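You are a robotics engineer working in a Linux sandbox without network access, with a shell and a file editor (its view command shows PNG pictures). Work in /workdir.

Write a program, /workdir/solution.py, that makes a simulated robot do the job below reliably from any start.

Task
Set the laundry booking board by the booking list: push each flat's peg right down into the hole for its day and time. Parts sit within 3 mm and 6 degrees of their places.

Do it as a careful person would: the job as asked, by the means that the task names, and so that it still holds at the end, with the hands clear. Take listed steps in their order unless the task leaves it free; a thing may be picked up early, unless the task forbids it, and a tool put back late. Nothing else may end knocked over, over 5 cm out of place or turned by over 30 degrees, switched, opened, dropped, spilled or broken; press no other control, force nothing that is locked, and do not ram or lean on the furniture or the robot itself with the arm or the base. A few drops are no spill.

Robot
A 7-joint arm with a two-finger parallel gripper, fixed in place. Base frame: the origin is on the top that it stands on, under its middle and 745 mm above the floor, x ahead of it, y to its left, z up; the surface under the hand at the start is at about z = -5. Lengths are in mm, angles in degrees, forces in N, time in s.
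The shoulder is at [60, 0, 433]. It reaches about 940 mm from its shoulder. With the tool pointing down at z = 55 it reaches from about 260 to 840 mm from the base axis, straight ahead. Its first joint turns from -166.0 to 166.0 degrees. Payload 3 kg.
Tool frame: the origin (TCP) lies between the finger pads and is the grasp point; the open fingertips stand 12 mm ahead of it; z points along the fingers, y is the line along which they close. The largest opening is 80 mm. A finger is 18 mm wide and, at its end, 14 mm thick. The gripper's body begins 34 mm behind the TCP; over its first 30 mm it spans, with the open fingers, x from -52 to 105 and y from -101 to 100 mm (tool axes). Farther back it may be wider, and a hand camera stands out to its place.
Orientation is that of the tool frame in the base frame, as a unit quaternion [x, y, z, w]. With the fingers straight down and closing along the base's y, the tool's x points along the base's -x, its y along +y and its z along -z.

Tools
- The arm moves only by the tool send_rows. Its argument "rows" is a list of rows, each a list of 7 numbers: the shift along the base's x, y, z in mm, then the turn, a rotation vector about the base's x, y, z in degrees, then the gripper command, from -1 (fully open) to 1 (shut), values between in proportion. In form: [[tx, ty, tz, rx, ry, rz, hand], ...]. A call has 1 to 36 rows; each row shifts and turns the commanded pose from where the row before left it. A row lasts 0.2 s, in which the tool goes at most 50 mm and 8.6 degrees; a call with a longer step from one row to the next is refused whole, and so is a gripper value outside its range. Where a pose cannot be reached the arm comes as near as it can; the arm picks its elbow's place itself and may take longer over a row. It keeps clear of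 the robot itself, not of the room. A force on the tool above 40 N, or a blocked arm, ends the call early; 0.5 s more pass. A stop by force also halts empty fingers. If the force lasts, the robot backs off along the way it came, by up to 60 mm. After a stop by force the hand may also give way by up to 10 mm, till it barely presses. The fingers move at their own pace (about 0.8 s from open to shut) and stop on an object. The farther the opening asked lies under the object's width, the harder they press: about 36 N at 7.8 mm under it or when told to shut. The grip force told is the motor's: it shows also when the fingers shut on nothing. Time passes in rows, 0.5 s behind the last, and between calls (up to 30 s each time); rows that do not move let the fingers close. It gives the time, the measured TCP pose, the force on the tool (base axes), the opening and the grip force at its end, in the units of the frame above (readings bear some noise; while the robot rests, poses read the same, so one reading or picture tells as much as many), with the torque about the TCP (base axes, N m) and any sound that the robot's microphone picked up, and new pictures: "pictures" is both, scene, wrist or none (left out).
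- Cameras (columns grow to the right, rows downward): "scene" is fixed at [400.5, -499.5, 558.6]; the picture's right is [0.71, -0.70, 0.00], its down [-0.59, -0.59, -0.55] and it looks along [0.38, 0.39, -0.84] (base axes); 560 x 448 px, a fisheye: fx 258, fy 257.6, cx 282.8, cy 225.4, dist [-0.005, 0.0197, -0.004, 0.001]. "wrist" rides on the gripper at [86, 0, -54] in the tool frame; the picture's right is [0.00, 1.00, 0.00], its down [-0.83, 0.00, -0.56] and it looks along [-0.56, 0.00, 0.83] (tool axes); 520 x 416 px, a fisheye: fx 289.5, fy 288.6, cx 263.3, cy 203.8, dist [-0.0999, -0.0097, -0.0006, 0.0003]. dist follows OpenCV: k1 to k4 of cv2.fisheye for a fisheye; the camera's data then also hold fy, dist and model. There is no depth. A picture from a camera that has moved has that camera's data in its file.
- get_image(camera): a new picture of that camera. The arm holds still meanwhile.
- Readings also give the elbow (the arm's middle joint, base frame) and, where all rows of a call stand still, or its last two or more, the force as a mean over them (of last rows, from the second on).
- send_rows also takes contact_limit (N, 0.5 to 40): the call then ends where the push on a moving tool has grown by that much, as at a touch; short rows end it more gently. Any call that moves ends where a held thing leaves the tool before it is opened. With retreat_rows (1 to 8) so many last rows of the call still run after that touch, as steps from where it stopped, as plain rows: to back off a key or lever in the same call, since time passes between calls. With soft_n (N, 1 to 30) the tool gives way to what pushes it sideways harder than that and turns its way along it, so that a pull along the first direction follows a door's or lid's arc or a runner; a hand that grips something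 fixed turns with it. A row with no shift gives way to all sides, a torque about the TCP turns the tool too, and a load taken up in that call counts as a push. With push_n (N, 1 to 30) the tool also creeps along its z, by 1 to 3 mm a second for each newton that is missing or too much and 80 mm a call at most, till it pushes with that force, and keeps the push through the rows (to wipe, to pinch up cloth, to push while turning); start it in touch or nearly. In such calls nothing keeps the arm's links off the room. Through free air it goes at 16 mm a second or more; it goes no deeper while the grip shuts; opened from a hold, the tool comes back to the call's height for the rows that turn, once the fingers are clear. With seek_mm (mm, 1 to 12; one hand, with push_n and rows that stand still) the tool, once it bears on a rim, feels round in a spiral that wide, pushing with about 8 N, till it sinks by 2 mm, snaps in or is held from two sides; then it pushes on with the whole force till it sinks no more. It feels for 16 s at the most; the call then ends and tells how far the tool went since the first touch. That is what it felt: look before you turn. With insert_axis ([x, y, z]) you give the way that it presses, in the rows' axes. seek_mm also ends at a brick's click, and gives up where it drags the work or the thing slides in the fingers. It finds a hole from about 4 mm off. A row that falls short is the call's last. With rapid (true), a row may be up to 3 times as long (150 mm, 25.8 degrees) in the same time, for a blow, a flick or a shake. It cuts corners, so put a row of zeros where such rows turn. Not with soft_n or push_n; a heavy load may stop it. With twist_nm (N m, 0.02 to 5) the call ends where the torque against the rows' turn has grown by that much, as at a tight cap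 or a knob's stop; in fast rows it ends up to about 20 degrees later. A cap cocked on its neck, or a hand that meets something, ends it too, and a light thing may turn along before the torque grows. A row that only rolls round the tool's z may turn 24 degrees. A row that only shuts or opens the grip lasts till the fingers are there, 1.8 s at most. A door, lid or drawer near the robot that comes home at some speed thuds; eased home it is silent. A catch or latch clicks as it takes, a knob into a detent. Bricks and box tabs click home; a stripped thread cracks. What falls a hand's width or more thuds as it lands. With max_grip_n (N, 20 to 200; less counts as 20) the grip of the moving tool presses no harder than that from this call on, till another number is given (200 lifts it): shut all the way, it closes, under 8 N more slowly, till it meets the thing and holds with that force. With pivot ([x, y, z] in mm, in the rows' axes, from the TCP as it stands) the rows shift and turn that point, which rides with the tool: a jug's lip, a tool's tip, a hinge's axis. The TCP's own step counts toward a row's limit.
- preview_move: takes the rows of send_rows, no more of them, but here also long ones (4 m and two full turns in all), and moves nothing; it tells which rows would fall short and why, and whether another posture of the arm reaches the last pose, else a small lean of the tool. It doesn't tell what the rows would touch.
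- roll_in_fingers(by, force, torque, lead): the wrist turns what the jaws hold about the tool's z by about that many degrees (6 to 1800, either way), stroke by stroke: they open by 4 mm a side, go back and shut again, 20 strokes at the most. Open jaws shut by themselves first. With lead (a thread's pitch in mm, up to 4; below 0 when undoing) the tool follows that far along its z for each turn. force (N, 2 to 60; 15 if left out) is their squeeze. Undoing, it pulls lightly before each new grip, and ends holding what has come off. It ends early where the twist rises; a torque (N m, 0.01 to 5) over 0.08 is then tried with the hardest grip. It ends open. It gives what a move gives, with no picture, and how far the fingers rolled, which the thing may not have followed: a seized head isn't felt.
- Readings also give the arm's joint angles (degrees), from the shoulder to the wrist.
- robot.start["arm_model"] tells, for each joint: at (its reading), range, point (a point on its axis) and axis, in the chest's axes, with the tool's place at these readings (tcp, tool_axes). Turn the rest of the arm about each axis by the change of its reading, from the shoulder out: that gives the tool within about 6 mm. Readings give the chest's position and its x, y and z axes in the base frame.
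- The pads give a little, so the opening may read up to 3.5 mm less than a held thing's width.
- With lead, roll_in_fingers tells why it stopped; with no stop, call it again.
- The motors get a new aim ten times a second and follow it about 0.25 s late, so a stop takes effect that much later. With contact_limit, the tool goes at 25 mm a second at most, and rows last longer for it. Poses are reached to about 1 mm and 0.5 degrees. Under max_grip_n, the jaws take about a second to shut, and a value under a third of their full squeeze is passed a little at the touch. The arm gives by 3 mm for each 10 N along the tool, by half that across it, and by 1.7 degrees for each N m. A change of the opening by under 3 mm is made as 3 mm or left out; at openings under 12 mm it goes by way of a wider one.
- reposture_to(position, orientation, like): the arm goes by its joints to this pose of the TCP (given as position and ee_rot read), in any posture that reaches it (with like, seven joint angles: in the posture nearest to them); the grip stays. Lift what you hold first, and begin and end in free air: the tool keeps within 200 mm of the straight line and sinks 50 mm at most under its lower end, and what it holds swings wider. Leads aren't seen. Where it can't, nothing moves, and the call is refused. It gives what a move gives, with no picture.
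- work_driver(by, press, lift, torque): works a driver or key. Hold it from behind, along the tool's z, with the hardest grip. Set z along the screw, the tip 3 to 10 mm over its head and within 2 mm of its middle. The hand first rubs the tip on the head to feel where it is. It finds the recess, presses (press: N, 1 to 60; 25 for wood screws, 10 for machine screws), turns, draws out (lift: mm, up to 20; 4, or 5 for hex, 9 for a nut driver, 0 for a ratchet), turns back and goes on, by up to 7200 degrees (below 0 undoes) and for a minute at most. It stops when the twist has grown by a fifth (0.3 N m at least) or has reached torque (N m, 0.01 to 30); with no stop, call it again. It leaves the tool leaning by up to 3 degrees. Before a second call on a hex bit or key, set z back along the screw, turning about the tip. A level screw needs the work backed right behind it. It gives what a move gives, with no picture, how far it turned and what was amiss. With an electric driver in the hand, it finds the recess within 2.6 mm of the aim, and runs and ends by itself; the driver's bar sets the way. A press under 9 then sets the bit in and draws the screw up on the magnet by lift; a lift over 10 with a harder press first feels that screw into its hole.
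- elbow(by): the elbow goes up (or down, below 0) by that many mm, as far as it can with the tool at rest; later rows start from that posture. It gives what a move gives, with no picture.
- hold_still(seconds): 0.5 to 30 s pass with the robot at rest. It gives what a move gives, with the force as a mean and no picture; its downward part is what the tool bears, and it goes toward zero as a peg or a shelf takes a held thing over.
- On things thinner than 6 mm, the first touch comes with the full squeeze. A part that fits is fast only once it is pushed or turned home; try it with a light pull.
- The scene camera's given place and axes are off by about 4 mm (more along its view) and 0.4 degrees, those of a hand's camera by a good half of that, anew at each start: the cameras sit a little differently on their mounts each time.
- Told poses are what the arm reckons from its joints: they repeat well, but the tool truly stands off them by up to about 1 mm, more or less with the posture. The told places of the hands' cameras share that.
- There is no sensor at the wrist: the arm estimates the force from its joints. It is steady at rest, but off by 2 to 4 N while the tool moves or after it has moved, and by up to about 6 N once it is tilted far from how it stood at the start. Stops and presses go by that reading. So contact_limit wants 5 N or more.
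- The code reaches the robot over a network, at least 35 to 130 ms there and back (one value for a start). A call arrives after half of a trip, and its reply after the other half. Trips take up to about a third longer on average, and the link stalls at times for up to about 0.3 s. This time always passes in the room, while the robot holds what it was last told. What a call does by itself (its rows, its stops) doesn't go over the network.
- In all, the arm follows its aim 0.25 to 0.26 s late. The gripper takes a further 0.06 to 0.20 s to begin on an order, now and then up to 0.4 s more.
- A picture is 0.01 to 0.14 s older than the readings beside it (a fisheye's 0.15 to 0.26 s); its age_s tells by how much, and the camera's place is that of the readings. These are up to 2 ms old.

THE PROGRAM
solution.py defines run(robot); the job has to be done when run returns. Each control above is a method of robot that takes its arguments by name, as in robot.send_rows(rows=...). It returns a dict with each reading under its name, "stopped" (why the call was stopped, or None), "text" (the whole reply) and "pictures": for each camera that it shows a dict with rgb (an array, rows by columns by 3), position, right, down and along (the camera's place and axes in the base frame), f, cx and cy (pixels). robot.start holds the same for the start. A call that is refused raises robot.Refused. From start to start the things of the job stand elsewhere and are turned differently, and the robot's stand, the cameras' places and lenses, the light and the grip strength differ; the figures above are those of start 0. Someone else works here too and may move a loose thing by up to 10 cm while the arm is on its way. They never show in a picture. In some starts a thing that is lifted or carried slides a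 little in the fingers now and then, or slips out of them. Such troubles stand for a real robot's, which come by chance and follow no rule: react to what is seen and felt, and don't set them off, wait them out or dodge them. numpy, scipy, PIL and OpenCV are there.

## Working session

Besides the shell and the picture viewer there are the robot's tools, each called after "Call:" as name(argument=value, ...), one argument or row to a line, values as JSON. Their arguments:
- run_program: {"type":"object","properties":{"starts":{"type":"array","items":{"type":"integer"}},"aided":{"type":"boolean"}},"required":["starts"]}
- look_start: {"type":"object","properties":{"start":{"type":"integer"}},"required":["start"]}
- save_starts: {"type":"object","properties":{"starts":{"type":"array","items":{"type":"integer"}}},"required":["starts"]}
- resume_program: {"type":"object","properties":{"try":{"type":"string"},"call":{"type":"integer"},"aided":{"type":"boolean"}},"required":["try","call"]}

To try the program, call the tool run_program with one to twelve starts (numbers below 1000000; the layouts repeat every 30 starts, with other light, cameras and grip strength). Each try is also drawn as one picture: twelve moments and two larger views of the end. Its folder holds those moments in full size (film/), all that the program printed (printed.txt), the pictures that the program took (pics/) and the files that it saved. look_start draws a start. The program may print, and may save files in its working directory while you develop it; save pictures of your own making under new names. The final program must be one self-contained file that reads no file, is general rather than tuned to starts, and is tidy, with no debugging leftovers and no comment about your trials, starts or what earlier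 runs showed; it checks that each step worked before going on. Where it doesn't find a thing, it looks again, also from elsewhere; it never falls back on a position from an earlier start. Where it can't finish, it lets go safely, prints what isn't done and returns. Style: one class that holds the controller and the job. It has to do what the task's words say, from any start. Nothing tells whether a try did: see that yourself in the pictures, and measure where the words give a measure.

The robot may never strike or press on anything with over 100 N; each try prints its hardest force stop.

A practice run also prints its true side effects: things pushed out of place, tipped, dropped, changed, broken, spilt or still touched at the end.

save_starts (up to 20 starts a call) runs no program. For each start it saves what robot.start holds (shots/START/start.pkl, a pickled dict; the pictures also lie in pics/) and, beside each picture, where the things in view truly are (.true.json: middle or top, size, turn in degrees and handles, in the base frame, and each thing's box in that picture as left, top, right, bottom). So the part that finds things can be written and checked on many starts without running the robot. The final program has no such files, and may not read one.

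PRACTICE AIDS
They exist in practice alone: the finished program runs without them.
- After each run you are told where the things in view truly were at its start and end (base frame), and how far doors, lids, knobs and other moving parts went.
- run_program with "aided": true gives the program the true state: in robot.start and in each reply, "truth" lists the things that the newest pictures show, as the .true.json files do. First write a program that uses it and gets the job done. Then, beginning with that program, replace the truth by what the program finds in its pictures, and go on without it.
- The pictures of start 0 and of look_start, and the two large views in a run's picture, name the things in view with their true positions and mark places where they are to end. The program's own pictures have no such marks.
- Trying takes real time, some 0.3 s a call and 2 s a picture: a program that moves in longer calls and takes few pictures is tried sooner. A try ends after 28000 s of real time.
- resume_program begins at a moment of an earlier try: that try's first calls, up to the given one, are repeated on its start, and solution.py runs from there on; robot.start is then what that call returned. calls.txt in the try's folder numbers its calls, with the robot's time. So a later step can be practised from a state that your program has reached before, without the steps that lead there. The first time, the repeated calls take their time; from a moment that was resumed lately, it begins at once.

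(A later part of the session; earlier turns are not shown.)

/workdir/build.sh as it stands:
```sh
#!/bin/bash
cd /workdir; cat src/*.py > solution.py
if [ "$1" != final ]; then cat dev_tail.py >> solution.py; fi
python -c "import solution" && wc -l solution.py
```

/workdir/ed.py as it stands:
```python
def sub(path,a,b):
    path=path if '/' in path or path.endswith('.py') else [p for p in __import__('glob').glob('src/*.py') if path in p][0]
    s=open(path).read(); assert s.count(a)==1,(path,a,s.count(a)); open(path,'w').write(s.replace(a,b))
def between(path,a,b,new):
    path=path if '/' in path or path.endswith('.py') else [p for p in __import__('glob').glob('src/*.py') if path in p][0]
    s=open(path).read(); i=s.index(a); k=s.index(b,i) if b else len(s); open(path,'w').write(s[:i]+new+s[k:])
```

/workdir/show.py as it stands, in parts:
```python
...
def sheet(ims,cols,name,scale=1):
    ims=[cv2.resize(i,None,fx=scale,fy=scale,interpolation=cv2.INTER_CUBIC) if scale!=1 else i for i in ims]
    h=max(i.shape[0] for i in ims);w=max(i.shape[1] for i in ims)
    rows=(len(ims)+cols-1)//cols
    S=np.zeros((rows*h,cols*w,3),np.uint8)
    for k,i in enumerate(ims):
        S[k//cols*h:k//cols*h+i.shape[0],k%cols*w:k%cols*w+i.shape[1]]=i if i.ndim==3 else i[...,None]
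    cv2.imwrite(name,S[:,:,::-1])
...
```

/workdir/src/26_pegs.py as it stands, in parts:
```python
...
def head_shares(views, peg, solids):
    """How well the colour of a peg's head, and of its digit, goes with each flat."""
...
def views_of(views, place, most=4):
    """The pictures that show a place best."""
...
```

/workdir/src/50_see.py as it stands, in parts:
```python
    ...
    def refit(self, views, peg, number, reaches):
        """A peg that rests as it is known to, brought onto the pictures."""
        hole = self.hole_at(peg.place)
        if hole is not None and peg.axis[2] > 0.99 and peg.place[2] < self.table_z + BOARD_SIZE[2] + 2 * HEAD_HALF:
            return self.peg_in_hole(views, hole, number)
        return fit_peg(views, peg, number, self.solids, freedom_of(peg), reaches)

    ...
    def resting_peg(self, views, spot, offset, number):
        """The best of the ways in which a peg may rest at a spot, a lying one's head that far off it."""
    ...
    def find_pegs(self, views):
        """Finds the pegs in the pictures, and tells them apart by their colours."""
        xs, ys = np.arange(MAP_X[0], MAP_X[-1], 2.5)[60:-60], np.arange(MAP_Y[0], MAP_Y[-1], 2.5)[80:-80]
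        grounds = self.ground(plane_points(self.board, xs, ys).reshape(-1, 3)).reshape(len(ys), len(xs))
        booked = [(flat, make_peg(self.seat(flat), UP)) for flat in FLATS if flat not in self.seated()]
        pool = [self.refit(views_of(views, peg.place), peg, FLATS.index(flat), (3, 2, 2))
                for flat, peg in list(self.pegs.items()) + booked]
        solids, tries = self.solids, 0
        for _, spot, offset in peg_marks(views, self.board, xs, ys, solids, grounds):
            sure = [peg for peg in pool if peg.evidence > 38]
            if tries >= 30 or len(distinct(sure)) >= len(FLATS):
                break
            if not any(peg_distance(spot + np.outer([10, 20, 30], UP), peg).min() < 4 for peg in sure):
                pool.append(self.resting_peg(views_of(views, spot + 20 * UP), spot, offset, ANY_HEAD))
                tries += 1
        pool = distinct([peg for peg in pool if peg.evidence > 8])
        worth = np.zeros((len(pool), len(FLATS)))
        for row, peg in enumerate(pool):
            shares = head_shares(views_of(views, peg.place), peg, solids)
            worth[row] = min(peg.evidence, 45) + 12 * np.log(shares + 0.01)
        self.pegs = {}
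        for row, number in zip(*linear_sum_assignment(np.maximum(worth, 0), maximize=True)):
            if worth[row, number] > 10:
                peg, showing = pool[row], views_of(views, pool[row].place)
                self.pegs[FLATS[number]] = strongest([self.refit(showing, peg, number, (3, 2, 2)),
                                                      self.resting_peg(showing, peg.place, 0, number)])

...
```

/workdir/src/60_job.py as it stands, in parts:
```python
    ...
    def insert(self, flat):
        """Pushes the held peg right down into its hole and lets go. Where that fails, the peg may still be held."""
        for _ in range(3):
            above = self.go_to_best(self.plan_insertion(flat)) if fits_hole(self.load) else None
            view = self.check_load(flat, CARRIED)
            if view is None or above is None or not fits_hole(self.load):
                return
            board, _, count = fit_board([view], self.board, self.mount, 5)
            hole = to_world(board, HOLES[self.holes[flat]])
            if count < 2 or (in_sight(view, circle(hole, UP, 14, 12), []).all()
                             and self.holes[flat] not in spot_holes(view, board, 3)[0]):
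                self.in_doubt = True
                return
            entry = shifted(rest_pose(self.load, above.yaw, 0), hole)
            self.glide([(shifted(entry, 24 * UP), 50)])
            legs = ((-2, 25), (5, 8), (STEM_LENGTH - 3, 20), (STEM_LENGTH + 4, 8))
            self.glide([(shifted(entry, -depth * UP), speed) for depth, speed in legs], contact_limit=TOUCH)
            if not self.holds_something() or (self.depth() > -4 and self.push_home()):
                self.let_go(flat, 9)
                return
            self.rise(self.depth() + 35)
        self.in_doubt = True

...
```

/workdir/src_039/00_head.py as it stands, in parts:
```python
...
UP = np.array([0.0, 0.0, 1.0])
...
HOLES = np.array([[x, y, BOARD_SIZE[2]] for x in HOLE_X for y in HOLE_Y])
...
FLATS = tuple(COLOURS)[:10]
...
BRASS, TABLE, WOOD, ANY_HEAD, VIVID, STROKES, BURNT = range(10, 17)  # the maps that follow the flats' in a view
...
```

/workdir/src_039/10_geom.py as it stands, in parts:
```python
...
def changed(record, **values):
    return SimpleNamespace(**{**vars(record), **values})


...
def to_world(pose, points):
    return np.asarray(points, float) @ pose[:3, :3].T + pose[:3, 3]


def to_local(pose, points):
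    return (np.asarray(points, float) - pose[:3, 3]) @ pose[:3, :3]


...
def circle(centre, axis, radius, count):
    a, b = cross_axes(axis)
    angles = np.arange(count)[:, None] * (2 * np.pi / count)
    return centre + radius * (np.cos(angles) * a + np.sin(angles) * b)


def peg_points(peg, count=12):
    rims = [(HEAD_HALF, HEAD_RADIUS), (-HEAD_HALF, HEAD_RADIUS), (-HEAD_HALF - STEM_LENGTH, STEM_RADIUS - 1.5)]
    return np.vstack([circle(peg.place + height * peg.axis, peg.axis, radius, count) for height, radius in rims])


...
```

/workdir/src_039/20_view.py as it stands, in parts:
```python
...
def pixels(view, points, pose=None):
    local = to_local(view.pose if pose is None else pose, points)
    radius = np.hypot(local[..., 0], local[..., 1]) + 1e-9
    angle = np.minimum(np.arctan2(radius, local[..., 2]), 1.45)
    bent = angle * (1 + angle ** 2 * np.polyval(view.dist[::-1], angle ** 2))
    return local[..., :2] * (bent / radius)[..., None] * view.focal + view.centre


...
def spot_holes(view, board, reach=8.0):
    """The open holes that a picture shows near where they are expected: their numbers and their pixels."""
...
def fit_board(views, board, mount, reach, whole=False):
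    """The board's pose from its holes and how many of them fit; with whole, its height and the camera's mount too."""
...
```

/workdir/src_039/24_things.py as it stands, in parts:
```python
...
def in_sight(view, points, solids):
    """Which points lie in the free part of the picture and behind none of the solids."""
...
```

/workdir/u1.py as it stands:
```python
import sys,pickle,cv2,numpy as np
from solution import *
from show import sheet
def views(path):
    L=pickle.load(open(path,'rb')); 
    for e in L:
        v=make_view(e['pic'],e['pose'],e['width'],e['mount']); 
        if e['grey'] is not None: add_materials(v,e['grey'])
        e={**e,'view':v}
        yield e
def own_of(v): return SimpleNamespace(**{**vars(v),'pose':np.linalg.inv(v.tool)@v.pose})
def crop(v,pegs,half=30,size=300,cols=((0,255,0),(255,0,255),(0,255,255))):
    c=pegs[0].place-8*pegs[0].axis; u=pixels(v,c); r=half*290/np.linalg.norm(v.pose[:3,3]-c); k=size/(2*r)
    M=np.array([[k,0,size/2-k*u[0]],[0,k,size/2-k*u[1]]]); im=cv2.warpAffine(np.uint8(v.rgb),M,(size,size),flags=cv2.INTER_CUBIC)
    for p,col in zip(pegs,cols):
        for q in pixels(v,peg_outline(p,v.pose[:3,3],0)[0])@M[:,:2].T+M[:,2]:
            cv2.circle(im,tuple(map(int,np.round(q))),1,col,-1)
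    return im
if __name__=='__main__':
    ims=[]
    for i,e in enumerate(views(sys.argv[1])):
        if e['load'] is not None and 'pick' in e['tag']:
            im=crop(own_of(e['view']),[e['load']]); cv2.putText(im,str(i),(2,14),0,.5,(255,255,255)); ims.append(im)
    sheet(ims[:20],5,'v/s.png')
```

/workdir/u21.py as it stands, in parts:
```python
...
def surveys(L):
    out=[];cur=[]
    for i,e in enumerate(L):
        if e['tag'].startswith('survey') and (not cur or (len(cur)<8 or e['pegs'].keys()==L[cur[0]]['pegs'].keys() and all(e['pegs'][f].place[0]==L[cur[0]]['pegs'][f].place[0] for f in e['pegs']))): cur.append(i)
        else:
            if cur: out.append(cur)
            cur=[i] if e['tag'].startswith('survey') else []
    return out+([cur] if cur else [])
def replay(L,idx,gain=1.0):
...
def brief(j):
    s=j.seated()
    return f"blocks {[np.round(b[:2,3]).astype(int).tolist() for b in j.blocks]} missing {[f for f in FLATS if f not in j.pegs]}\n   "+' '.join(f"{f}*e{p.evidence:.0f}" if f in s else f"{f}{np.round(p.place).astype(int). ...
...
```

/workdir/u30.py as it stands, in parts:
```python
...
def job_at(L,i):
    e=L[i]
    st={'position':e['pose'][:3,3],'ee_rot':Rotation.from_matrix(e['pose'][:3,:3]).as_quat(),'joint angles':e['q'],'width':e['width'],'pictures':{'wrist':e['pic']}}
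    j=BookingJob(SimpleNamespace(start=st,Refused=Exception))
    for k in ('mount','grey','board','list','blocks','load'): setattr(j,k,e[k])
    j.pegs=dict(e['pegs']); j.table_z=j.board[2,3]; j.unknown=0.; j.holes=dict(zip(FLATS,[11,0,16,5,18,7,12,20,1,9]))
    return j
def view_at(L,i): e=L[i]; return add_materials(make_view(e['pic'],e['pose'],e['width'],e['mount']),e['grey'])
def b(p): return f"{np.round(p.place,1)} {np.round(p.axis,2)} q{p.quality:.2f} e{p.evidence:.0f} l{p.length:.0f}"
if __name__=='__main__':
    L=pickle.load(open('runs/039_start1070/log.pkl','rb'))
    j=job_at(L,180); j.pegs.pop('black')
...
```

```bash
cd /workdir; cat > u37.py <<'E'
from u30 import *
L=pickle.load(open(sys.argv[1]+'/log.pkl','rb')); f=sys.argv[3]
a=surveys(L)[int(sys.argv[2])]
j=replay(L,a); print(brief(j))
q=j.pegs[f]; old=L[a[-1]+1]['pegs'][f]; print('old',b(old),'new',b(q))
n=FLATS.index(f)
print('refit old',b(j.refit(views_of(j.views,old.place),old,n,(3,2,2))), b(j.resting_peg(views_of(j.views,old.place),old.place,0,ANY_HEAD)))
print(np.round(head_shares(views_of(j.views,old.place),old,j.solids),2),np.round(head_shares(views_of(j.views,q.place),q,j.solids),2))
sheet([crop(v,[p],45,300) for p in (q,old) for v in views_of(j.views,p.place)],4,sys.argv[4])
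E
python u37.py runs/027_start186 0 brown v/s.png & python u21.py runs/027_start216 0; wait; sed -n 1,16p runs/027_start216/log.txt | cut -c1-130
```

```text
blocks [[637, 53], [206, 488]] missing []
   red[614,-16,36]a1.0e66 yellow[338,554,9]a0.0e74 blue[575,108,28]a1.0e64 green[659,31,36]a1.0e67 white[100,441,28]a1.0e65 orange[182,420,36]a1.0e67 black[705,77,36]a1.0e67 pink[166,553,28]a1.0e51 purple[228,465,36]a1.0e71 brown[-84,255,9]a0.0e22
old [-215.2  522.6    9.1] [ 1.  -0.2  0. ] q0.62 e32 l54 new [-83.9 255.2   9.1] [0.5 0.9 0. ] q0.41 e22 l148
refit old [-214.4  522.4    9.1] [ 1.  -0.2  0. ] q0.56 e29 l56 [-219.2  523.9    9.1] [ 0.9 -0.3  0. ] q0.54 e25 l55
[0.  0.  0.  0.  0.1 0.  0.1 0.  0.  0.7] [0.  0.  0.  0.  0.  0.  0.1 0.  0.  0.8]
0 6 8 45s blocks [[205, 488], [636, 53]] missing []
   red[614,-17,34]a1.0e62 yellow[336,553,7]a0.0e82 blue[575,108,26]a1.0e65 green[660,30,34]a1.0e63 white[99,440,26]a1.0e61 orange[181,419,34]a1.0e69 black[705,77,34]a1.0e66 pink[165,553,26]a1.0e60 purple[227,465,34]a1.0e71 brown[488,-48,4]a-1.0e14
11s p1 find_board -> view  cpu6
30s p2 find_list -> view  cpu2
61s p6 calibrate -> [4: view] z -5.6 mount [ 84.6   2.8 -52.8] cpu2
61s p6 read_list -> None  cpu0
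92s p14 survey -> None 
      orange peg[181.2 418.9  34.4][  0   0 100] q0.95 e69 l377 board[268.2  65.4  40. ]
      purple peg[227.2 464.8  34.4][  0   0 100] q0.95 e71 l373 board[268.1   0.4  40. ]
      black peg[704.7  77.4  34.4][  0   0 100] q0.89 e66 l375 board[-343.5  -63.2   40. ]
      white peg[ 98.9 440.3  26.4][  0   0 100] q0.80 e61 l440 board[341.5 108.4  32. ]
      green peg[659.5  30.3  34.4][  0   0 100] q0.94 e63 l376 board[-344.8    2.    40. ]
      blue peg[574.7 108.2  26.4][  0   0 100] q0.81 e65 l468 board[-229.8    6.9   32. ]
      red peg[614.1 -16.6  34.4][  0   0 100] q0.92 e62 l376 board[-345.9   67.3   40. ]
      pink peg[165.2 552.6  26.4][  0   0 100] q0.84 e60 l389 board[374.1 -17.8  32. ]
      yellow peg[336.2 552.6   7.4][70 71  0] q0.96 e81 l581 board[ 253.1 -138.7   13. ]
      brown peg[488.3 -47.7   4.4][   0    0 -100] q0.64 e15 l246 board[-278.9  178.2   10. ]
      missing [] blocks [array([300. ,   0.1,   0. ]), array([-312.5,    2.4,    0. ])] cpu25
```

View /workdir/v/s.png

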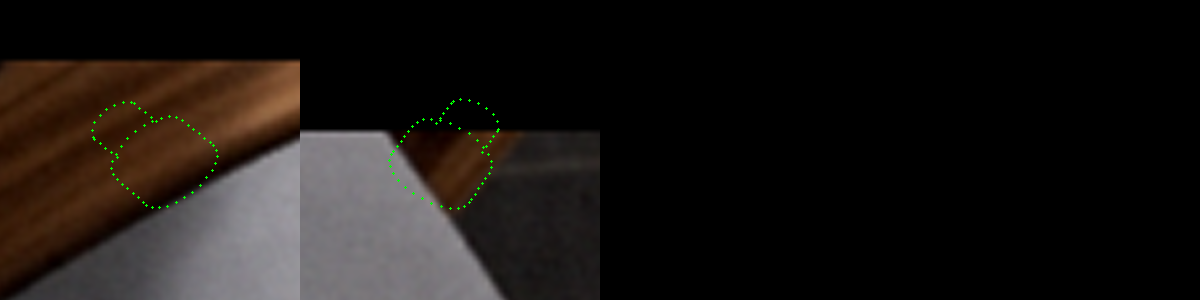

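```bash
cd /workdir; cat > e45.py <<'E'
from ed import *
sub('50_see','''            shares = head_shares(views_of(views, peg.place), peg, solids)
            worth[row] = min(peg.evidence, 45) + 12 * np.log(shares + 0.01)
''','''            showing = views_of(views, peg.place)
            shares = head_shares(showing, peg, solids)
            worth[row] = min(peg.evidence, 45) + 12 * np.log(shares + 0.01) - 12 * (len(showing) < 2)
''')
E
python e45.py; ./build.sh
```

```text
1915 solution.py
```

Call:
run_program(
  starts=[1070,1007,1017,1105,1032,1087,1112],
)

```text
start 1070: the program ran to its end; ended at 891 s after 588 calls; force stops 0; side effects: none; picture: runs/040_start1070/film.png
truly, at the start (base frame, mm): booking board middle [476.0, -209.0, 11.0], turned 87.0 degrees; red booking peg middle [433.0, -542.0, 24.0], turned 94.0 degrees; yellow booking peg middle [665.0, 70.0, 16.0], turned -20.0 degrees; blue booking peg middle [668.0, -469.0, 16.0], turned 165.0 degrees; green booking peg middle [498.0, -538.0, 24.0], turned 94.0 degrees; white booking peg middle [306.0, 147.0, 16.0], turned 109.0 degrees; orange booking peg middle [383.0, 63.0, 16.0], turned 173.0 degrees; black booking peg middle [563.0, -533.0, 24.0], turned 94.0 degrees; pink booking peg middle [504.0, 195.0, 8.0], turned -172.0 degrees; purple booking peg middle [490.0, 68.0, 24.0], turned 90.0 degrees; brown booking peg middle [461.0, -476.0, 24.0], turned 94.0 degrees; beige peg block middle [490.0, 100.0, 10.0], turned 90.0 degrees
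truly, at the end (base frame, mm): booking board middle [476.0, -209.0, 11.0], turned 87.0 degrees; red booking peg middle [553.0, -182.0, 26.0], turned 130.0 degrees; yellow booking peg middle [440.0, -315.0, 26.0], turned 6.0 degrees; blue booking peg middle [504.0, -88.0, 26.0], turned -161.0 degrees; green booking peg middle [549.0, -274.0, 26.0], turned 12.0 degrees; white booking peg middle [452.0, -40.0, 26.0], turned -11.0 degrees; orange booking peg middle [498.0, -226.0, 26.0], turned 93.0 degrees; black booking peg middle [448.0, -131.0, 26.0], turned 102.0 degrees; pink booking peg middle [560.0, -45.0, 26.0], turned 9.0 degrees; purple booking peg middle [493.0, -319.0, 26.0], turned 48.0 degrees; brown booking peg middle [446.0, -177.0, 26.0], turned 114.0 degrees; booking list middle [228.0, -203.0, 128.0], turned 90.0 degrees; beige peg block middle [490.0, 100.0, 10.0], turned 90.0 degrees; brown peg block middle [496.0, -506.0, 10.0], turned 94.0 degrees
The board is set by the list.
maxrss 360 cpu 336.202814348 pictures 127 failures {'green': 1} surveys 4 events {'repo:the held thing left the tool; ': 1, 'send:stopped in row 1: the held thi': 1}

start 1007: the program ran to its end; ended at 690 s after 417 calls; force stops 0; side effects: none; picture: runs/040_start1007/film.png
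truly, at the start (base frame, mm): booking board middle [519.0, 224.0, 11.0], turned 136.0 degrees; red booking peg middle [714.0, -47.0, 24.0], turned 145.0 degrees; yellow booking peg middle [442.0, 578.0, 16.0], turned 156.0 degrees; blue booking peg middle [719.0, 70.0, 24.0], turned 145.0 degrees; green booking peg middle [859.0, -42.0, 16.0], turned 25.0 degrees; white booking peg middle [265.0, 452.0, 24.0], turned 135.0 degrees; orange booking peg middle [288.0, 384.0, 24.0], turned 135.0 degrees; black booking peg middle [789.0, 59.0, 24.0], turned 145.0 degrees; pink booking peg middle [331.0, 576.0, 16.0], turned 50.0 degrees; purple booking peg middle [334.0, 430.0, 24.0], turned 135.0 degrees; brown booking peg middle [681.0, 16.0, 24.0], turned 145.0 degrees; beige peg block middle [311.0, 453.0, 10.0], turned 135.0 degrees; booking list middle [331.0, 84.0, 128.0], turned 134.0 degrees
truly, at the end (base frame, mm): booking board middle [519.0, 224.0, 11.0], turned 136.0 degrees; red booking peg middle [551.0, 300.0, 26.0], turned -177.0 degrees; yellow booking peg middle [574.0, 126.0, 26.0], turned 146.0 degrees; blue booking peg middle [447.0, 325.0, 26.0], turned -178.0 degrees; green booking peg middle [617.0, 235.0, 26.0], turned 144.0 degrees; white booking peg middle [377.0, 319.0, 26.0], turned 108.0 degrees; orange booking peg middle [546.0, 229.0, 26.0], turned 112.0 degrees; black booking peg middle [443.0, 255.0, 26.0], turned 180.0 degrees; pink booking peg middle [452.0, 396.0, 26.0], turned 37.0 degrees; purple booking peg middle [612.0, 164.0, 26.0], turned 110.0 degrees; brown booking peg middle [476.0, 222.0, 26.0], turned 172.0 degrees; booking list middle [331.0, 84.0, 128.0], turned 134.0 degrees; brown peg block middle [726.0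, 25.0, 10.0], turned 145.0 degrees; beige peg block middle [311.0, 453.0, 10.0], turned 135.0 degrees
The board is set by the list.
maxrss 338 cpu 191.471490282 pictures 92 failures {'black': 1} surveys 3 events {'send:stopped in row 4: the held thi': 1}

start 1017: the program ran to its end; ended at 742 s after 484 calls; force stops 0; side effects: none; picture: runs/040_start1017/film.png
truly, at the start (base frame, mm): booking board middle [471.0, 188.0, 11.0], turned 133.0 degrees; red booking peg middle [616.0, -113.0, 8.0], turned 136.0 degrees; yellow booking peg middle [437.0, 504.0, 16.0], turned 39.0 degrees; blue booking peg middle [685.0, 87.0, 8.0], turned 11.0 degrees; green booking peg middle [729.0, -35.0, 24.0], turned 138.0 degrees; white booking peg middle [230.0, 417.0, 24.0], turned 135.0 degrees; orange booking peg middle [252.0, 349.0, 24.0], turned 135.0 degrees; black booking peg middle [871.0, 69.0, 16.0], turned -57.0 degrees; pink booking peg middle [310.0, 534.0, 16.0], turned 19.0 degrees; purple booking peg middle [298.0, 395.0, 24.0], turned 135.0 degrees; brown booking peg middle [659.0, -17.0, 24.0], turned 138.0 degrees; booking list middle [308.0, 25.0, 128.0], turned 135.0 degrees
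truly, at the end (base frame, mm): booking board middle [471.0, 188.0, 11.0], turned 133.0 degrees; red booking peg middle [506.0, 263.0, 26.0], turned -150.0 degrees; yellow booking peg middle [522.0, 88.0, 26.0], turned 59.0 degrees; blue booking peg middle [403.0, 292.0, 26.0], turned 66.0 degrees; green booking peg middle [569.0, 195.0, 26.0], turned -175.0 degrees; white booking peg middle [332.0, 289.0, 26.0], turned 85.0 degrees; orange booking peg middle [498.0, 192.0, 26.0], turned 95.0 degrees; black booking peg middle [395.0, 222.0, 26.0], turned -157.0 degrees; pink booking peg middle [411.0, 363.0, 26.0], turned -4.0 degrees; purple booking peg middle [561.0, 124.0, 26.0], turned 115.0 degrees; brown booking peg middle [428.0, 188.0, 26.0], turned 166.0 degrees; booking list middle [308.0, 25.0, 128.0], turned 135.0 degrees; brown peg block middle [705.0, -14.0, 10.0], turned 138.0 degrees; beige peg block middle [276.0, 417.0, 10.0], turned 135.0 degrees
The board is set by the list.
maxrss 347 cpu 269.082600036 pictures 109 failures {'black': 1} surveys 3 events {}

start 1105: the program ran to its end; ended at 589 s after 367 calls; force stops 0; side effects: none; picture: runs/040_start1105/film.png
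truly, at the start (base frame, mm): booking board middle [523.0, 241.0, 11.0], turned 135.0 degrees; red booking peg middle [675.0, -99.0, 16.0], turned 86.0 degrees; yellow booking peg middle [379.0, 476.0, 24.0], turned 135.0 degrees; blue booking peg middle [738.0, 84.0, 24.0], turned 132.0 degrees; green booking peg middle [757.0, 15.0, 24.0], turned 132.0 degrees; white booking peg middle [265.0, 452.0, 24.0], turned 135.0 degrees; orange booking peg middle [256.0, 355.0, 16.0], turned -148.0 degrees; black booking peg middle [805.0, 59.0, 24.0], turned 132.0 degrees; pink booking peg middle [393.0, 620.0, 16.0], turned -133.0 degrees; purple booking peg middle [379.0, 407.0, 13.0], turned -108.0 degrees; brown booking peg middle [689.0, 40.0, 24.0], turned 132.0 degrees; booking list middle [385.0, 36.0, 128.0], turned 135.0 degrees; beige peg block middle [311.0, 453.0, 10.0], turned 135.0 degrees
truly, at the end (base frame, mm): booking board middle [523.0, 241.0, 11.0], turned 135.0 degrees; red booking peg middle [556.0, 316.0, 26.0], turned 88.0 degrees; yellow booking peg middle [577.0, 142.0, 26.0], turned 135.0 degrees; blue booking peg middle [452.0, 343.0, 26.0], turned 170.0 degrees; green booking peg middle [621.0, 251.0, 26.0], turned 175.0 degrees; white booking peg middle [382.0, 337.0, 26.0], turned 123.0 degrees; orange booking peg middle [549.0, 245.0, 26.0], turned 177.0 degrees; black booking peg middle [447.0, 272.0, 26.0], turned 107.0 degrees; pink booking peg middle [457.0, 413.0, 26.0], turned 97.0 degrees; purple booking peg middle [615.0, 179.0, 26.0], turned 143.0 degrees; brown booking peg middle [479.0, 239.0, 26.0], turned 160.0 degrees; beige peg block middle [311.0, 453.0, 10.0], turned 135.0 degrees; booking list middle [385.0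, 36.0, 128.0], turned 135.0 degrees
The board is set by the list.
maxrss 350 cpu 189.28888206 pictures 80 failures {} surveys 2 events {}

start 1032: the program ran to its end; ended at 623 s after 398 calls; force stops 0; side effects: none; picture: runs/040_start1032/film.png
truly, at the start (base frame, mm): booking board middle [465.0, 270.0, 11.0], turned 139.0 degrees; red booking peg middle [635.0, -21.0, 16.0], turned 53.0 degrees; yellow booking peg middle [409.0, 590.0, 16.0], turned -39.0 degrees; blue booking peg middle [692.0, 252.0, 16.0], turned 4.0 degrees; green booking peg middle [723.0, 41.0, 24.0], turned 135.0 degrees; white booking peg middle [227.0, 479.0, 24.0], turned 133.0 degrees; orange booking peg middle [247.0, 411.0, 24.0], turned 133.0 degrees; black booking peg middle [771.0, 144.0, 16.0], turned -134.0 degrees; pink booking peg middle [290.0, 607.0, 16.0], turned 135.0 degrees; purple booking peg middle [294.0, 455.0, 24.0], turned 133.0 degrees; brown booking peg middle [632.0, 99.0, 16.0], turned -16.0 degrees; beige peg block middle [273.0, 478.0, 10.0], turned 133.0 degrees; booking list middle [308.0, 96.0, 128.0], turned 135.0 degrees
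truly, at the end (base frame, mm): booking board middle [465.0, 270.0, 11.0], turned 139.0 degrees; red booking peg middle [493.0, 347.0, 26.0], turned 88.0 degrees; yellow booking peg middle [525.0, 175.0, 26.0], turned 9.0 degrees; blue booking peg middle [388.0, 367.0, 26.0], turned 42.0 degrees; green booking peg middle [562.0, 286.0, 26.0], turned 175.0 degrees; white booking peg middle [317.0, 356.0, 26.0], turned 123.0 degrees; orange booking peg middle [492.0, 276.0, 26.0], turned 100.0 degrees; black booking peg middle [387.0, 296.0, 26.0], turned -39.0 degrees; pink booking peg middle [389.0, 438.0, 26.0], turned 122.0 degrees; purple booking peg middle [561.0, 216.0, 26.0], turned 90.0 degrees; brown booking peg middle [421.0, 266.0, 26.0], turned -10.0 degrees; booking list middle [308.0, 96.0, 128.0], turned 135.0 degrees
The board is set by the list.
maxrss 332 cpu 167.342676229 pictures 83 failures {} surveys 2 events {}

start 1087: the program ran to its end; ended at 1191 s after 778 calls; force stops 0; side effects: none; picture: runs/040_start1087/film.png
truly, at the start (base frame, mm): booking board middle [478.0, -96.0, 11.0], turned 92.0 degrees; red booking peg middle [410.0, -460.0, 24.0], turned 84.0 degrees; yellow booking peg middle [654.0, 192.0, 16.0], turned -173.0 degrees; blue booking peg middle [508.0, -341.0, 8.0], turned 170.0 degrees; green booking peg middle [474.0, -467.0, 24.0], turned 84.0 degrees; white booking peg middle [306.0, 261.0, 16.0], turned -67.0 degrees; orange booking peg middle [417.0, 198.0, 24.0], turned 85.0 degrees; black booking peg middle [593.0, -457.0, 16.0], turned -150.0 degrees; pink booking peg middle [520.0, 253.0, 24.0], turned 85.0 degrees; purple booking peg middle [482.0, 192.0, 24.0], turned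 85.0 degrees; brown booking peg middle [449.0, -400.0, 24.0], turned 84.0 degrees; brown peg block middle [478.0, -435.0, 10.0], turned 84.0 degrees; booking list middle [236.0, -68.0, 128.0], turned 89.0 degrees
truly, at the end (base frame, mm): booking board middle [478.0, -96.0, 11.0], turned 92.0 degrees; red booking peg middle [553.0, -63.0, 26.0], turned 125.0 degrees; yellow booking peg middle [451.0, -206.0, 26.0], turned -167.0 degrees; blue booking peg middle [495.0, 26.0, 26.0], turned -65.0 degrees; green booking peg middle [557.0, -155.0, 26.0], turned 144.0 degrees; white booking peg middle [440.0, 70.0, 26.0], turned 176.0 degrees; orange booking peg middle [501.0, -111.0, 26.0], turned 30.0 degrees; black booking peg middle [443.0, -22.0, 26.0], turned -180.0 degrees; pink booking peg middle [547.0, 74.0, 26.0], turned 56.0 degrees; purple booking peg middle [505.0, -204.0, 26.0], turned 53.0 degrees; brown booking peg middle [446.0, -67.0, 26.0], turned 91.0 degrees; booking list middle [236.0, -68.0, 128.0], turned 89.0 degrees
The board is set by the list.
maxrss 389 cpu 394.977123882 pictures 166 failures {'red': 1, 'blue': 1, 'white': 1, 'black': 1} surveys 6 events {'send:stopped in row 4: the held thi': 1, 'repo:the held thing left the tool; ': 3}

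start 1112: the program ran to its end; ended at 525 s after 314 calls; force stops 0; side effects: none; picture: runs/040_start1112/film.png
truly, at the start (base frame, mm): booking board middle [520.0, -143.0, 11.0], turned 92.0 degrees; red booking peg middle [475.0, -482.0, 24.0], turned 90.0 degrees; yellow booking peg middle [602.0, 131.0, 24.0], turned 95.0 degrees; blue booking peg middle [573.0, -418.0, 24.0], turned 90.0 degrees; green booking peg middle [540.0, -482.0, 24.0], turned 90.0 degrees; white booking peg middle [498.0, 185.0, 24.0], turned 95.0 degrees; orange booking peg middle [472.0, 119.0, 24.0], turned 95.0 degrees; black booking peg middle [605.0, -482.0, 24.0], turned 90.0 degrees; pink booking peg middle [564.0, 191.0, 24.0], turned 95.0 degrees; purple booking peg middle [537.0, 125.0, 24.0], turned 95.0 degrees; brown booking peg middle [448.0, -376.0, 16.0], turned 179.0 degrees; beige peg block middle [534.0, 157.0, 10.0], turned 95.0 degrees; washing basin middle [308.0, 210.0, -135.0], turned 90.0 degrees
truly, at the end (base frame, mm): booking board middle [520.0, -143.0, 11.0], turned 92.0 degrees; red booking peg middle [596.0, -111.0, 26.0], turned 150.0 degrees; yellow booking peg middle [492.0, -252.0, 26.0], turned 53.0 degrees; blue booking peg middle [538.0, -21.0, 26.0], turned 127.0 degrees; green booking peg middle [598.0, -203.0, 26.0], turned 143.0 degrees; white booking peg middle [482.0, 24.0, 26.0], turned 82.0 degrees; orange booking peg middle [543.0, -158.0, 26.0], turned 83.0 degrees; black booking peg middle [486.0, -69.0, 26.0], turned 105.0 degrees; pink booking peg middle [590.0, 27.0, 26.0], turned 102.0 degrees; purple booking peg middle [547.0, -250.0, 26.0], turned 70.0 degrees; brown booking peg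 middle [488.0, -114.0, 26.0], turned -178.0 degrees; booking list middle [280.0, -178.0, 128.0], turned 89.0 degrees; beige peg block middle [534.0, 157.0, 10.0], turned 95.0 degrees; brown peg block middle [540.0, -450.0, 10.0], turned 90.0 degrees
The board is set by the list.
maxrss 327 cpu 223.892898437 pictures 76 failures {'purple': 1} surveys 3 events {}
```

```bash
cd /workdir; grep -B6 -A3 -h "bring_home:purple -> False" runs/040_start1112/log.txt | cut -c1-170; grep -h "purple peg" runs/040_start1112/log.txt; echo; grep -B6 -A3 -h "bring_home:black -> False" runs/040_start1017/log.txt | cut -c1-170; grep -h "black peg" runs/040_start1017/log.txt; grep -n "get_image" runs/039_start1070/calls.txt | sed -n '180,182p;187,189p'
```

```text
  p28 load [0. 0. 9.] 0.0 -> [0.  0.3 9.1] 0.0 q0.85 w25.0
 211s p28 pick:purple -> True  cpu2
  p29 load [0.  0.3 9.1] 0.0 -> [-0.1 -0.1  9.3] 0.0 q0.82 w25.0
  go 40 {yaw=20.0 lean=0.0 cost=28.1 descent=40.0 tilt=0} 
  p30 load [-0.1 -0.1  9.3] 0.0 -> [-0.2 -0.   9.4] 0.0 q0.77 w25.0
   227s p31 confirm:purple -> True peg[ 351.  -507.    27.2][  0   0 100] q0.78 e66 l128 cpu0
227s p31 bring_home:purple -> False  cpu4
253s p39 survey -> None 
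      orange peg[ 543.  -157.4   37.2][  0   0 100] q0.84 e68 l377 board[-16. -22.  42.]
      brown peg[ 487.1 -113.1   37.2][  0   0 100] q0.72 e63 l379 board[30.1 32.3 42. ]
      purple peg[536.3 125.8  35.2][  0   0 100] q0.88 e61 l375 board[267.3 -24.6  40. ]
      purple peg[ 351.7 -507.4   27.2][  0   0 100] q0.74 e47 l217 board[-359.6  180.6   32. ]
      purple peg[ 546.  -249.2   37.2][  0   0 100] q0.78 e70 l385 board[-107.8  -22.    42. ]

   503s p75 confirm:red -> True peg[505.2 262.1  37.1][  0   0 100] q0.90 e89 l98 cpu0
503s p75 bring_home:red -> True  cpu9
  510s p76 confirm:black -> True peg[870.7  69.5   5.1][   0    0 -100] q0.95 e73 l132 cpu0
  go 6 {width=16.0 cost=256.0 gap=2.8 opening=30.0 descent=55.0 tilt=-36} hang 144
  517s p77 confirm:black -> False None cpu0
 517s p77 pick:black -> False  cpu3
517s p77 bring_home:black -> False  cpu3
 560s p86 find_list -> view  cpu4
560s p86 survey -> None 
      green peg[568.2 195.4  37.1][  0   0 100] q0.91 e81 l383 board[-61.6 -76.1  42. ]
      black peg[871.6  69.4   5.1][   0    0 -100] q0.71 e36 l455 board[-361.5 -210.2   10. ]
      black peg[853.3   6.7   5.1][   0    0 -100] q0.60 e27 l531 board[-394.5 -153.8   10. ]
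      black peg[395.2 220.8  37.1][  0   0 100] q0.71 e69 l381 board[75.7 32.3 42. ]
792:792 1262.4 s get_image
795:795 1266.5 s get_image
799:799 1270.9 s get_image
826:826 1309.4 s get_image
832:832 1317.2 s get_image
835:835 1320.4 s get_image
```

```bash
cd /workdir; cat > u38.py <<'E'
from u30 import *
L=pickle.load(open('runs/040_start1112/log.pkl','rb'))
j=job_at(L,28); v=view_at(L,28)
own = changed(v, pose=j.mount, mask=np.ones_like(v.mask))
hull = cv2.convexHull(np.int32(pixels(own, peg_points(j.load))))
v.mask = cv2.erode(cv2.fillConvexPoly(v.mask, hull, 0), np.ones((5, 5), np.uint8))
board,_,count=fit_board([v],j.board,j.mount,5); hole=to_world(board,HOLES[1])
print(count,spot_holes(v,board,3)[0],in_sight(v,circle(hole,UP,14,12),[]).all(), spot_holes(v,j.board,12)[0], to_local(j.board,board[:3,3]))
im=v.rgb.copy()
for q in pixels(v,to_world(j.board,HOLES)): cv2.circle(im,tuple(map(int,q)),2,(0,255,0),-1)
sheet([im,view_at(L,29).rgb],2,'v/s.png',1.3)
E
python u38.py
```

```text
5 [2 3 4 5 6] True [2 3 4 5 6 7] [-1.  -0.4  0. ]
```

View /workdir/v/s.png

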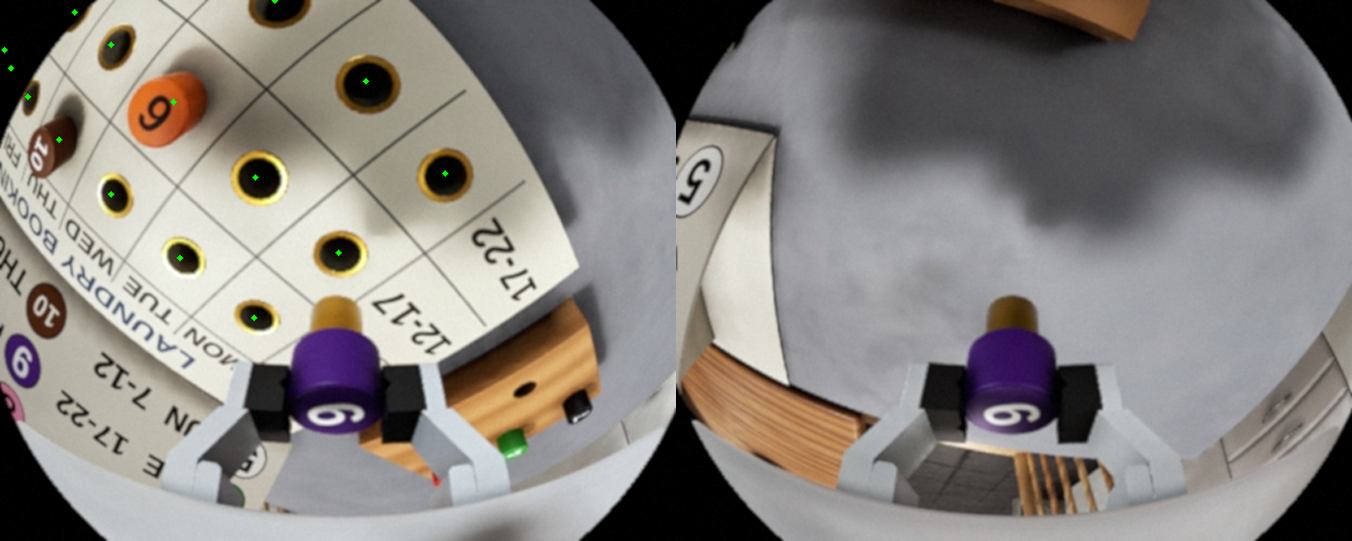

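Call:
resume_program(
  try="runs/039_start1070",
  call=792,
)

```text
start 1070: the program ran to its end; ended at 1575 s after 205 calls; force stops 0; side effects: none; picture: runs/041_start1070/film.png
truly, at the start (base frame, mm): booking board middle [476.0, -209.0, 11.0], turned 87.0 degrees; red booking peg middle [433.0, -542.0, 24.0], turned 94.0 degrees; yellow booking peg middle [665.0, 70.0, 16.0], turned -20.0 degrees; blue booking peg middle [668.0, -469.0, 16.0], turned 165.0 degrees; green booking peg middle [498.0, -538.0, 24.0], turned 94.0 degrees; white booking peg middle [306.0, 147.0, 16.0], turned 109.0 degrees; orange booking peg middle [383.0, 63.0, 16.0], turned 173.0 degrees; black booking peg middle [563.0, -533.0, 24.0], turned 94.0 degrees; pink booking peg middle [504.0, 195.0, 8.0], turned -172.0 degrees; purple booking peg middle [490.0, 68.0, 24.0], turned 90.0 degrees; brown booking peg middle [461.0, -476.0, 24.0], turned 94.0 degrees; beige peg block middle [490.0, 100.0, 10.0], turned 90.0 degrees
truly, at the end (base frame, mm): booking board middle [476.0, -209.0, 11.0], turned 87.0 degrees; red booking peg middle [553.0, -182.0, 26.0], turned 139.0 degrees; yellow booking peg middle [439.0, -316.0, 26.0], turned -80.0 degrees; blue booking peg middle [504.0, -88.0, 26.0], turned -166.0 degrees; green booking peg middle [550.0, -275.0, 26.0], turned 146.0 degrees; white booking peg middle [452.0, -40.0, 26.0], turned -22.0 degrees; orange booking peg middle [497.0, -226.0, 26.0], turned 131.0 degrees; black booking peg middle [448.0, -132.0, 26.0], turned 118.0 degrees; pink booking peg middle [560.0, -45.0, 26.0], turned 88.0 degrees; purple booking peg middle [493.0, -319.0, 26.0], turned 48.0 degrees; brown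 booking peg middle [446.0, -177.0, 26.0], turned 101.0 degrees; booking list middle [228.0, -203.0, 128.0], turned 90.0 degrees; beige peg block middle [490.0, 100.0, 10.0], turned 90.0 degrees; brown peg block middle [496.0, -506.0, 10.0], turned 94.0 degrees
The board is set by the list.
maxrss 304 cpu 122.467412032 pictures 42 failures {'black': 1} surveys 2 events {}
```

```bash
cd /workdir; python - <<'E'
from ed import *
sub('60_job','circle(hole, UP, 14, 12)','circle(hole, UP, 20, 16)')
E
./build.sh; grep -v "^      [a-z]* peg" runs/041_start1070/log.txt | cut -c1-160; grep "black peg" runs/041_start1070/log.txt
```

```text
1915 solution.py
1274s p1 find_board -> view  cpu9
1285s p2 find_list -> view  cpu3
1349s p10 calibrate -> [8: view] z -4.5 mount [ 85.2  -0.6 -53.8] cpu8
1379s p14 read_list -> None  cpu2
 1421s p23 find_list -> view  cpu3
1421s p23 survey -> None 
      missing [] blocks [array([310.7,   0.9,  -0. ]), array([-295.2,  -35. ,   -0. ])] cpu48
  1456s p24 confirm:black -> True peg[ 547.2 -413.2   36.8][-11  87  47] q0.73 e52 l573 cpu0
  go 7 {width=26.0 cost=48.4 gap=6.2 opening=40.0 descent=55.0 tilt=47} hang -15
  1467s p25 confirm:black -> True peg[ 547.5 -412.5   36.1][-10  87  48] q0.73 e53 l575 cpu0
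  p26 load [-7.7 -0.   2. ] -14.8 -> [-7.7  0.2  2. ] -14.8 q0.75 w25.2
 1473s p26 pick:black -> True  cpu2
  go 0 None 
  p27 load [-7.7  0.2  2. ] -14.8 -> [-7.7  0.2  1.8] -14.8 q0.73 w25.2
  go 40 {yaw=240.0 lean=0.0 cost=35.6 descent=40.0 tilt=-15} 
  p28 load [-7.7  0.2  1.8] -14.8 -> [-7.7  0.1  1.3] -14.8 q0.78 w25.2
   1487s p29 confirm:black -> True peg[ 306.7 -561.8   27.5][  0   0 100] q0.71 e64 l140 cpu0
1487s p29 bring_home:black -> False  cpu3
  1492s p30 confirm:black -> True peg[ 307.4 -562.6   27.5][  0   0 100] q0.86 e58 l82 cpu0
  go 40 {width=26.0 cost=16.1 gap=7.0 opening=40.0 descent=55.0 tilt=0} hang 0
  1497s p31 confirm:black -> True peg[ 307.9 -563.1   27.5][  0   0 100] q0.71 e61 l132 cpu0
  p32 load [-0.  0.  5.] 0.0 -> [-1.  -0.5  5.1] 0.0 q0.78 w25.0
 1504s p32 pick:black -> True  cpu2
  p33 load [-1.  -0.5  5.1] 0.0 -> [-1.  -0.6  4.9] 0.0 q0.73 w25.0
    ! 142 send_rows {'contact_limit': 8.0} stopped in row 19: the force on the tool changed by as much   [ 448.5 -132.1   42.6] [-1.8  1.3  1.7] 25.0
  1514s p33 push_home -> True depth 21.8 cpu0
   1517s p34 confirm:black -> True peg[ 447.8 -131.8   37.5][  0   0 100] q0.86 e85 l97 cpu0
1517s p34 bring_home:black -> True  cpu3
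1543s p42 survey -> None 
      missing [] blocks [array([310.2,   0.9,  -0. ]), array([-296.1,  -35.2,   -0. ])] cpu42
      black peg[ 546.9 -413.    38.4][-12  86  49] q0.74 e51 l483 board[-200.1  -80.6   42.9]
      black peg[ 447.5 -131.9   37.5][  0   0 100] q0.58 e58 l382 board[75.9 32.3 42. ]
```

Call:
resume_program(
  try="runs/039_start1070",
  call=835,
)

```text
start 1070: the program ran to its end; ended at 1622 s after 191 calls; force stops 0; side effects: none; picture: runs/042_start1070/film.png
truly, at the start (base frame, mm): booking board middle [476.0, -209.0, 11.0], turned 87.0 degrees; red booking peg middle [433.0, -542.0, 24.0], turned 94.0 degrees; yellow booking peg middle [665.0, 70.0, 16.0], turned -20.0 degrees; blue booking peg middle [668.0, -469.0, 16.0], turned 165.0 degrees; green booking peg middle [498.0, -538.0, 24.0], turned 94.0 degrees; white booking peg middle [306.0, 147.0, 16.0], turned 109.0 degrees; orange booking peg middle [383.0, 63.0, 16.0], turned 173.0 degrees; black booking peg middle [563.0, -533.0, 24.0], turned 94.0 degrees; pink booking peg middle [504.0, 195.0, 8.0], turned -172.0 degrees; purple booking peg middle [490.0, 68.0, 24.0], turned 90.0 degrees; brown booking peg middle [461.0, -476.0, 24.0], turned 94.0 degrees; beige peg block middle [490.0, 100.0, 10.0], turned 90.0 degrees
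truly, at the end (base frame, mm): booking board middle [476.0, -209.0, 11.0], turned 87.0 degrees; red booking peg middle [553.0, -182.0, 26.0], turned 139.0 degrees; yellow booking peg middle [439.0, -316.0, 26.0], turned -80.0 degrees; blue booking peg middle [504.0, -88.0, 26.0], turned -166.0 degrees; green booking peg middle [550.0, -275.0, 26.0], turned 146.0 degrees; white booking peg middle [452.0, -40.0, 26.0], turned -22.0 degrees; orange booking peg middle [497.0, -226.0, 26.0], turned 131.0 degrees; black booking peg middle [447.0, -131.0, 26.0], turned -70.0 degrees; pink booking peg middle [560.0, -45.0, 26.0], turned 88.0 degrees; purple booking peg middle [493.0, -319.0, 26.0], turned 48.0 degrees; brown booking peg middle [446.0, -177.0, 26.0], turned 101.0 degrees; booking list middle [228.0, -203.0, 128.0], turned 90.0 degrees
The board is set by the list.
maxrss 300 cpu 124.957840536 pictures 38 failures {} surveys 2 events {}
```

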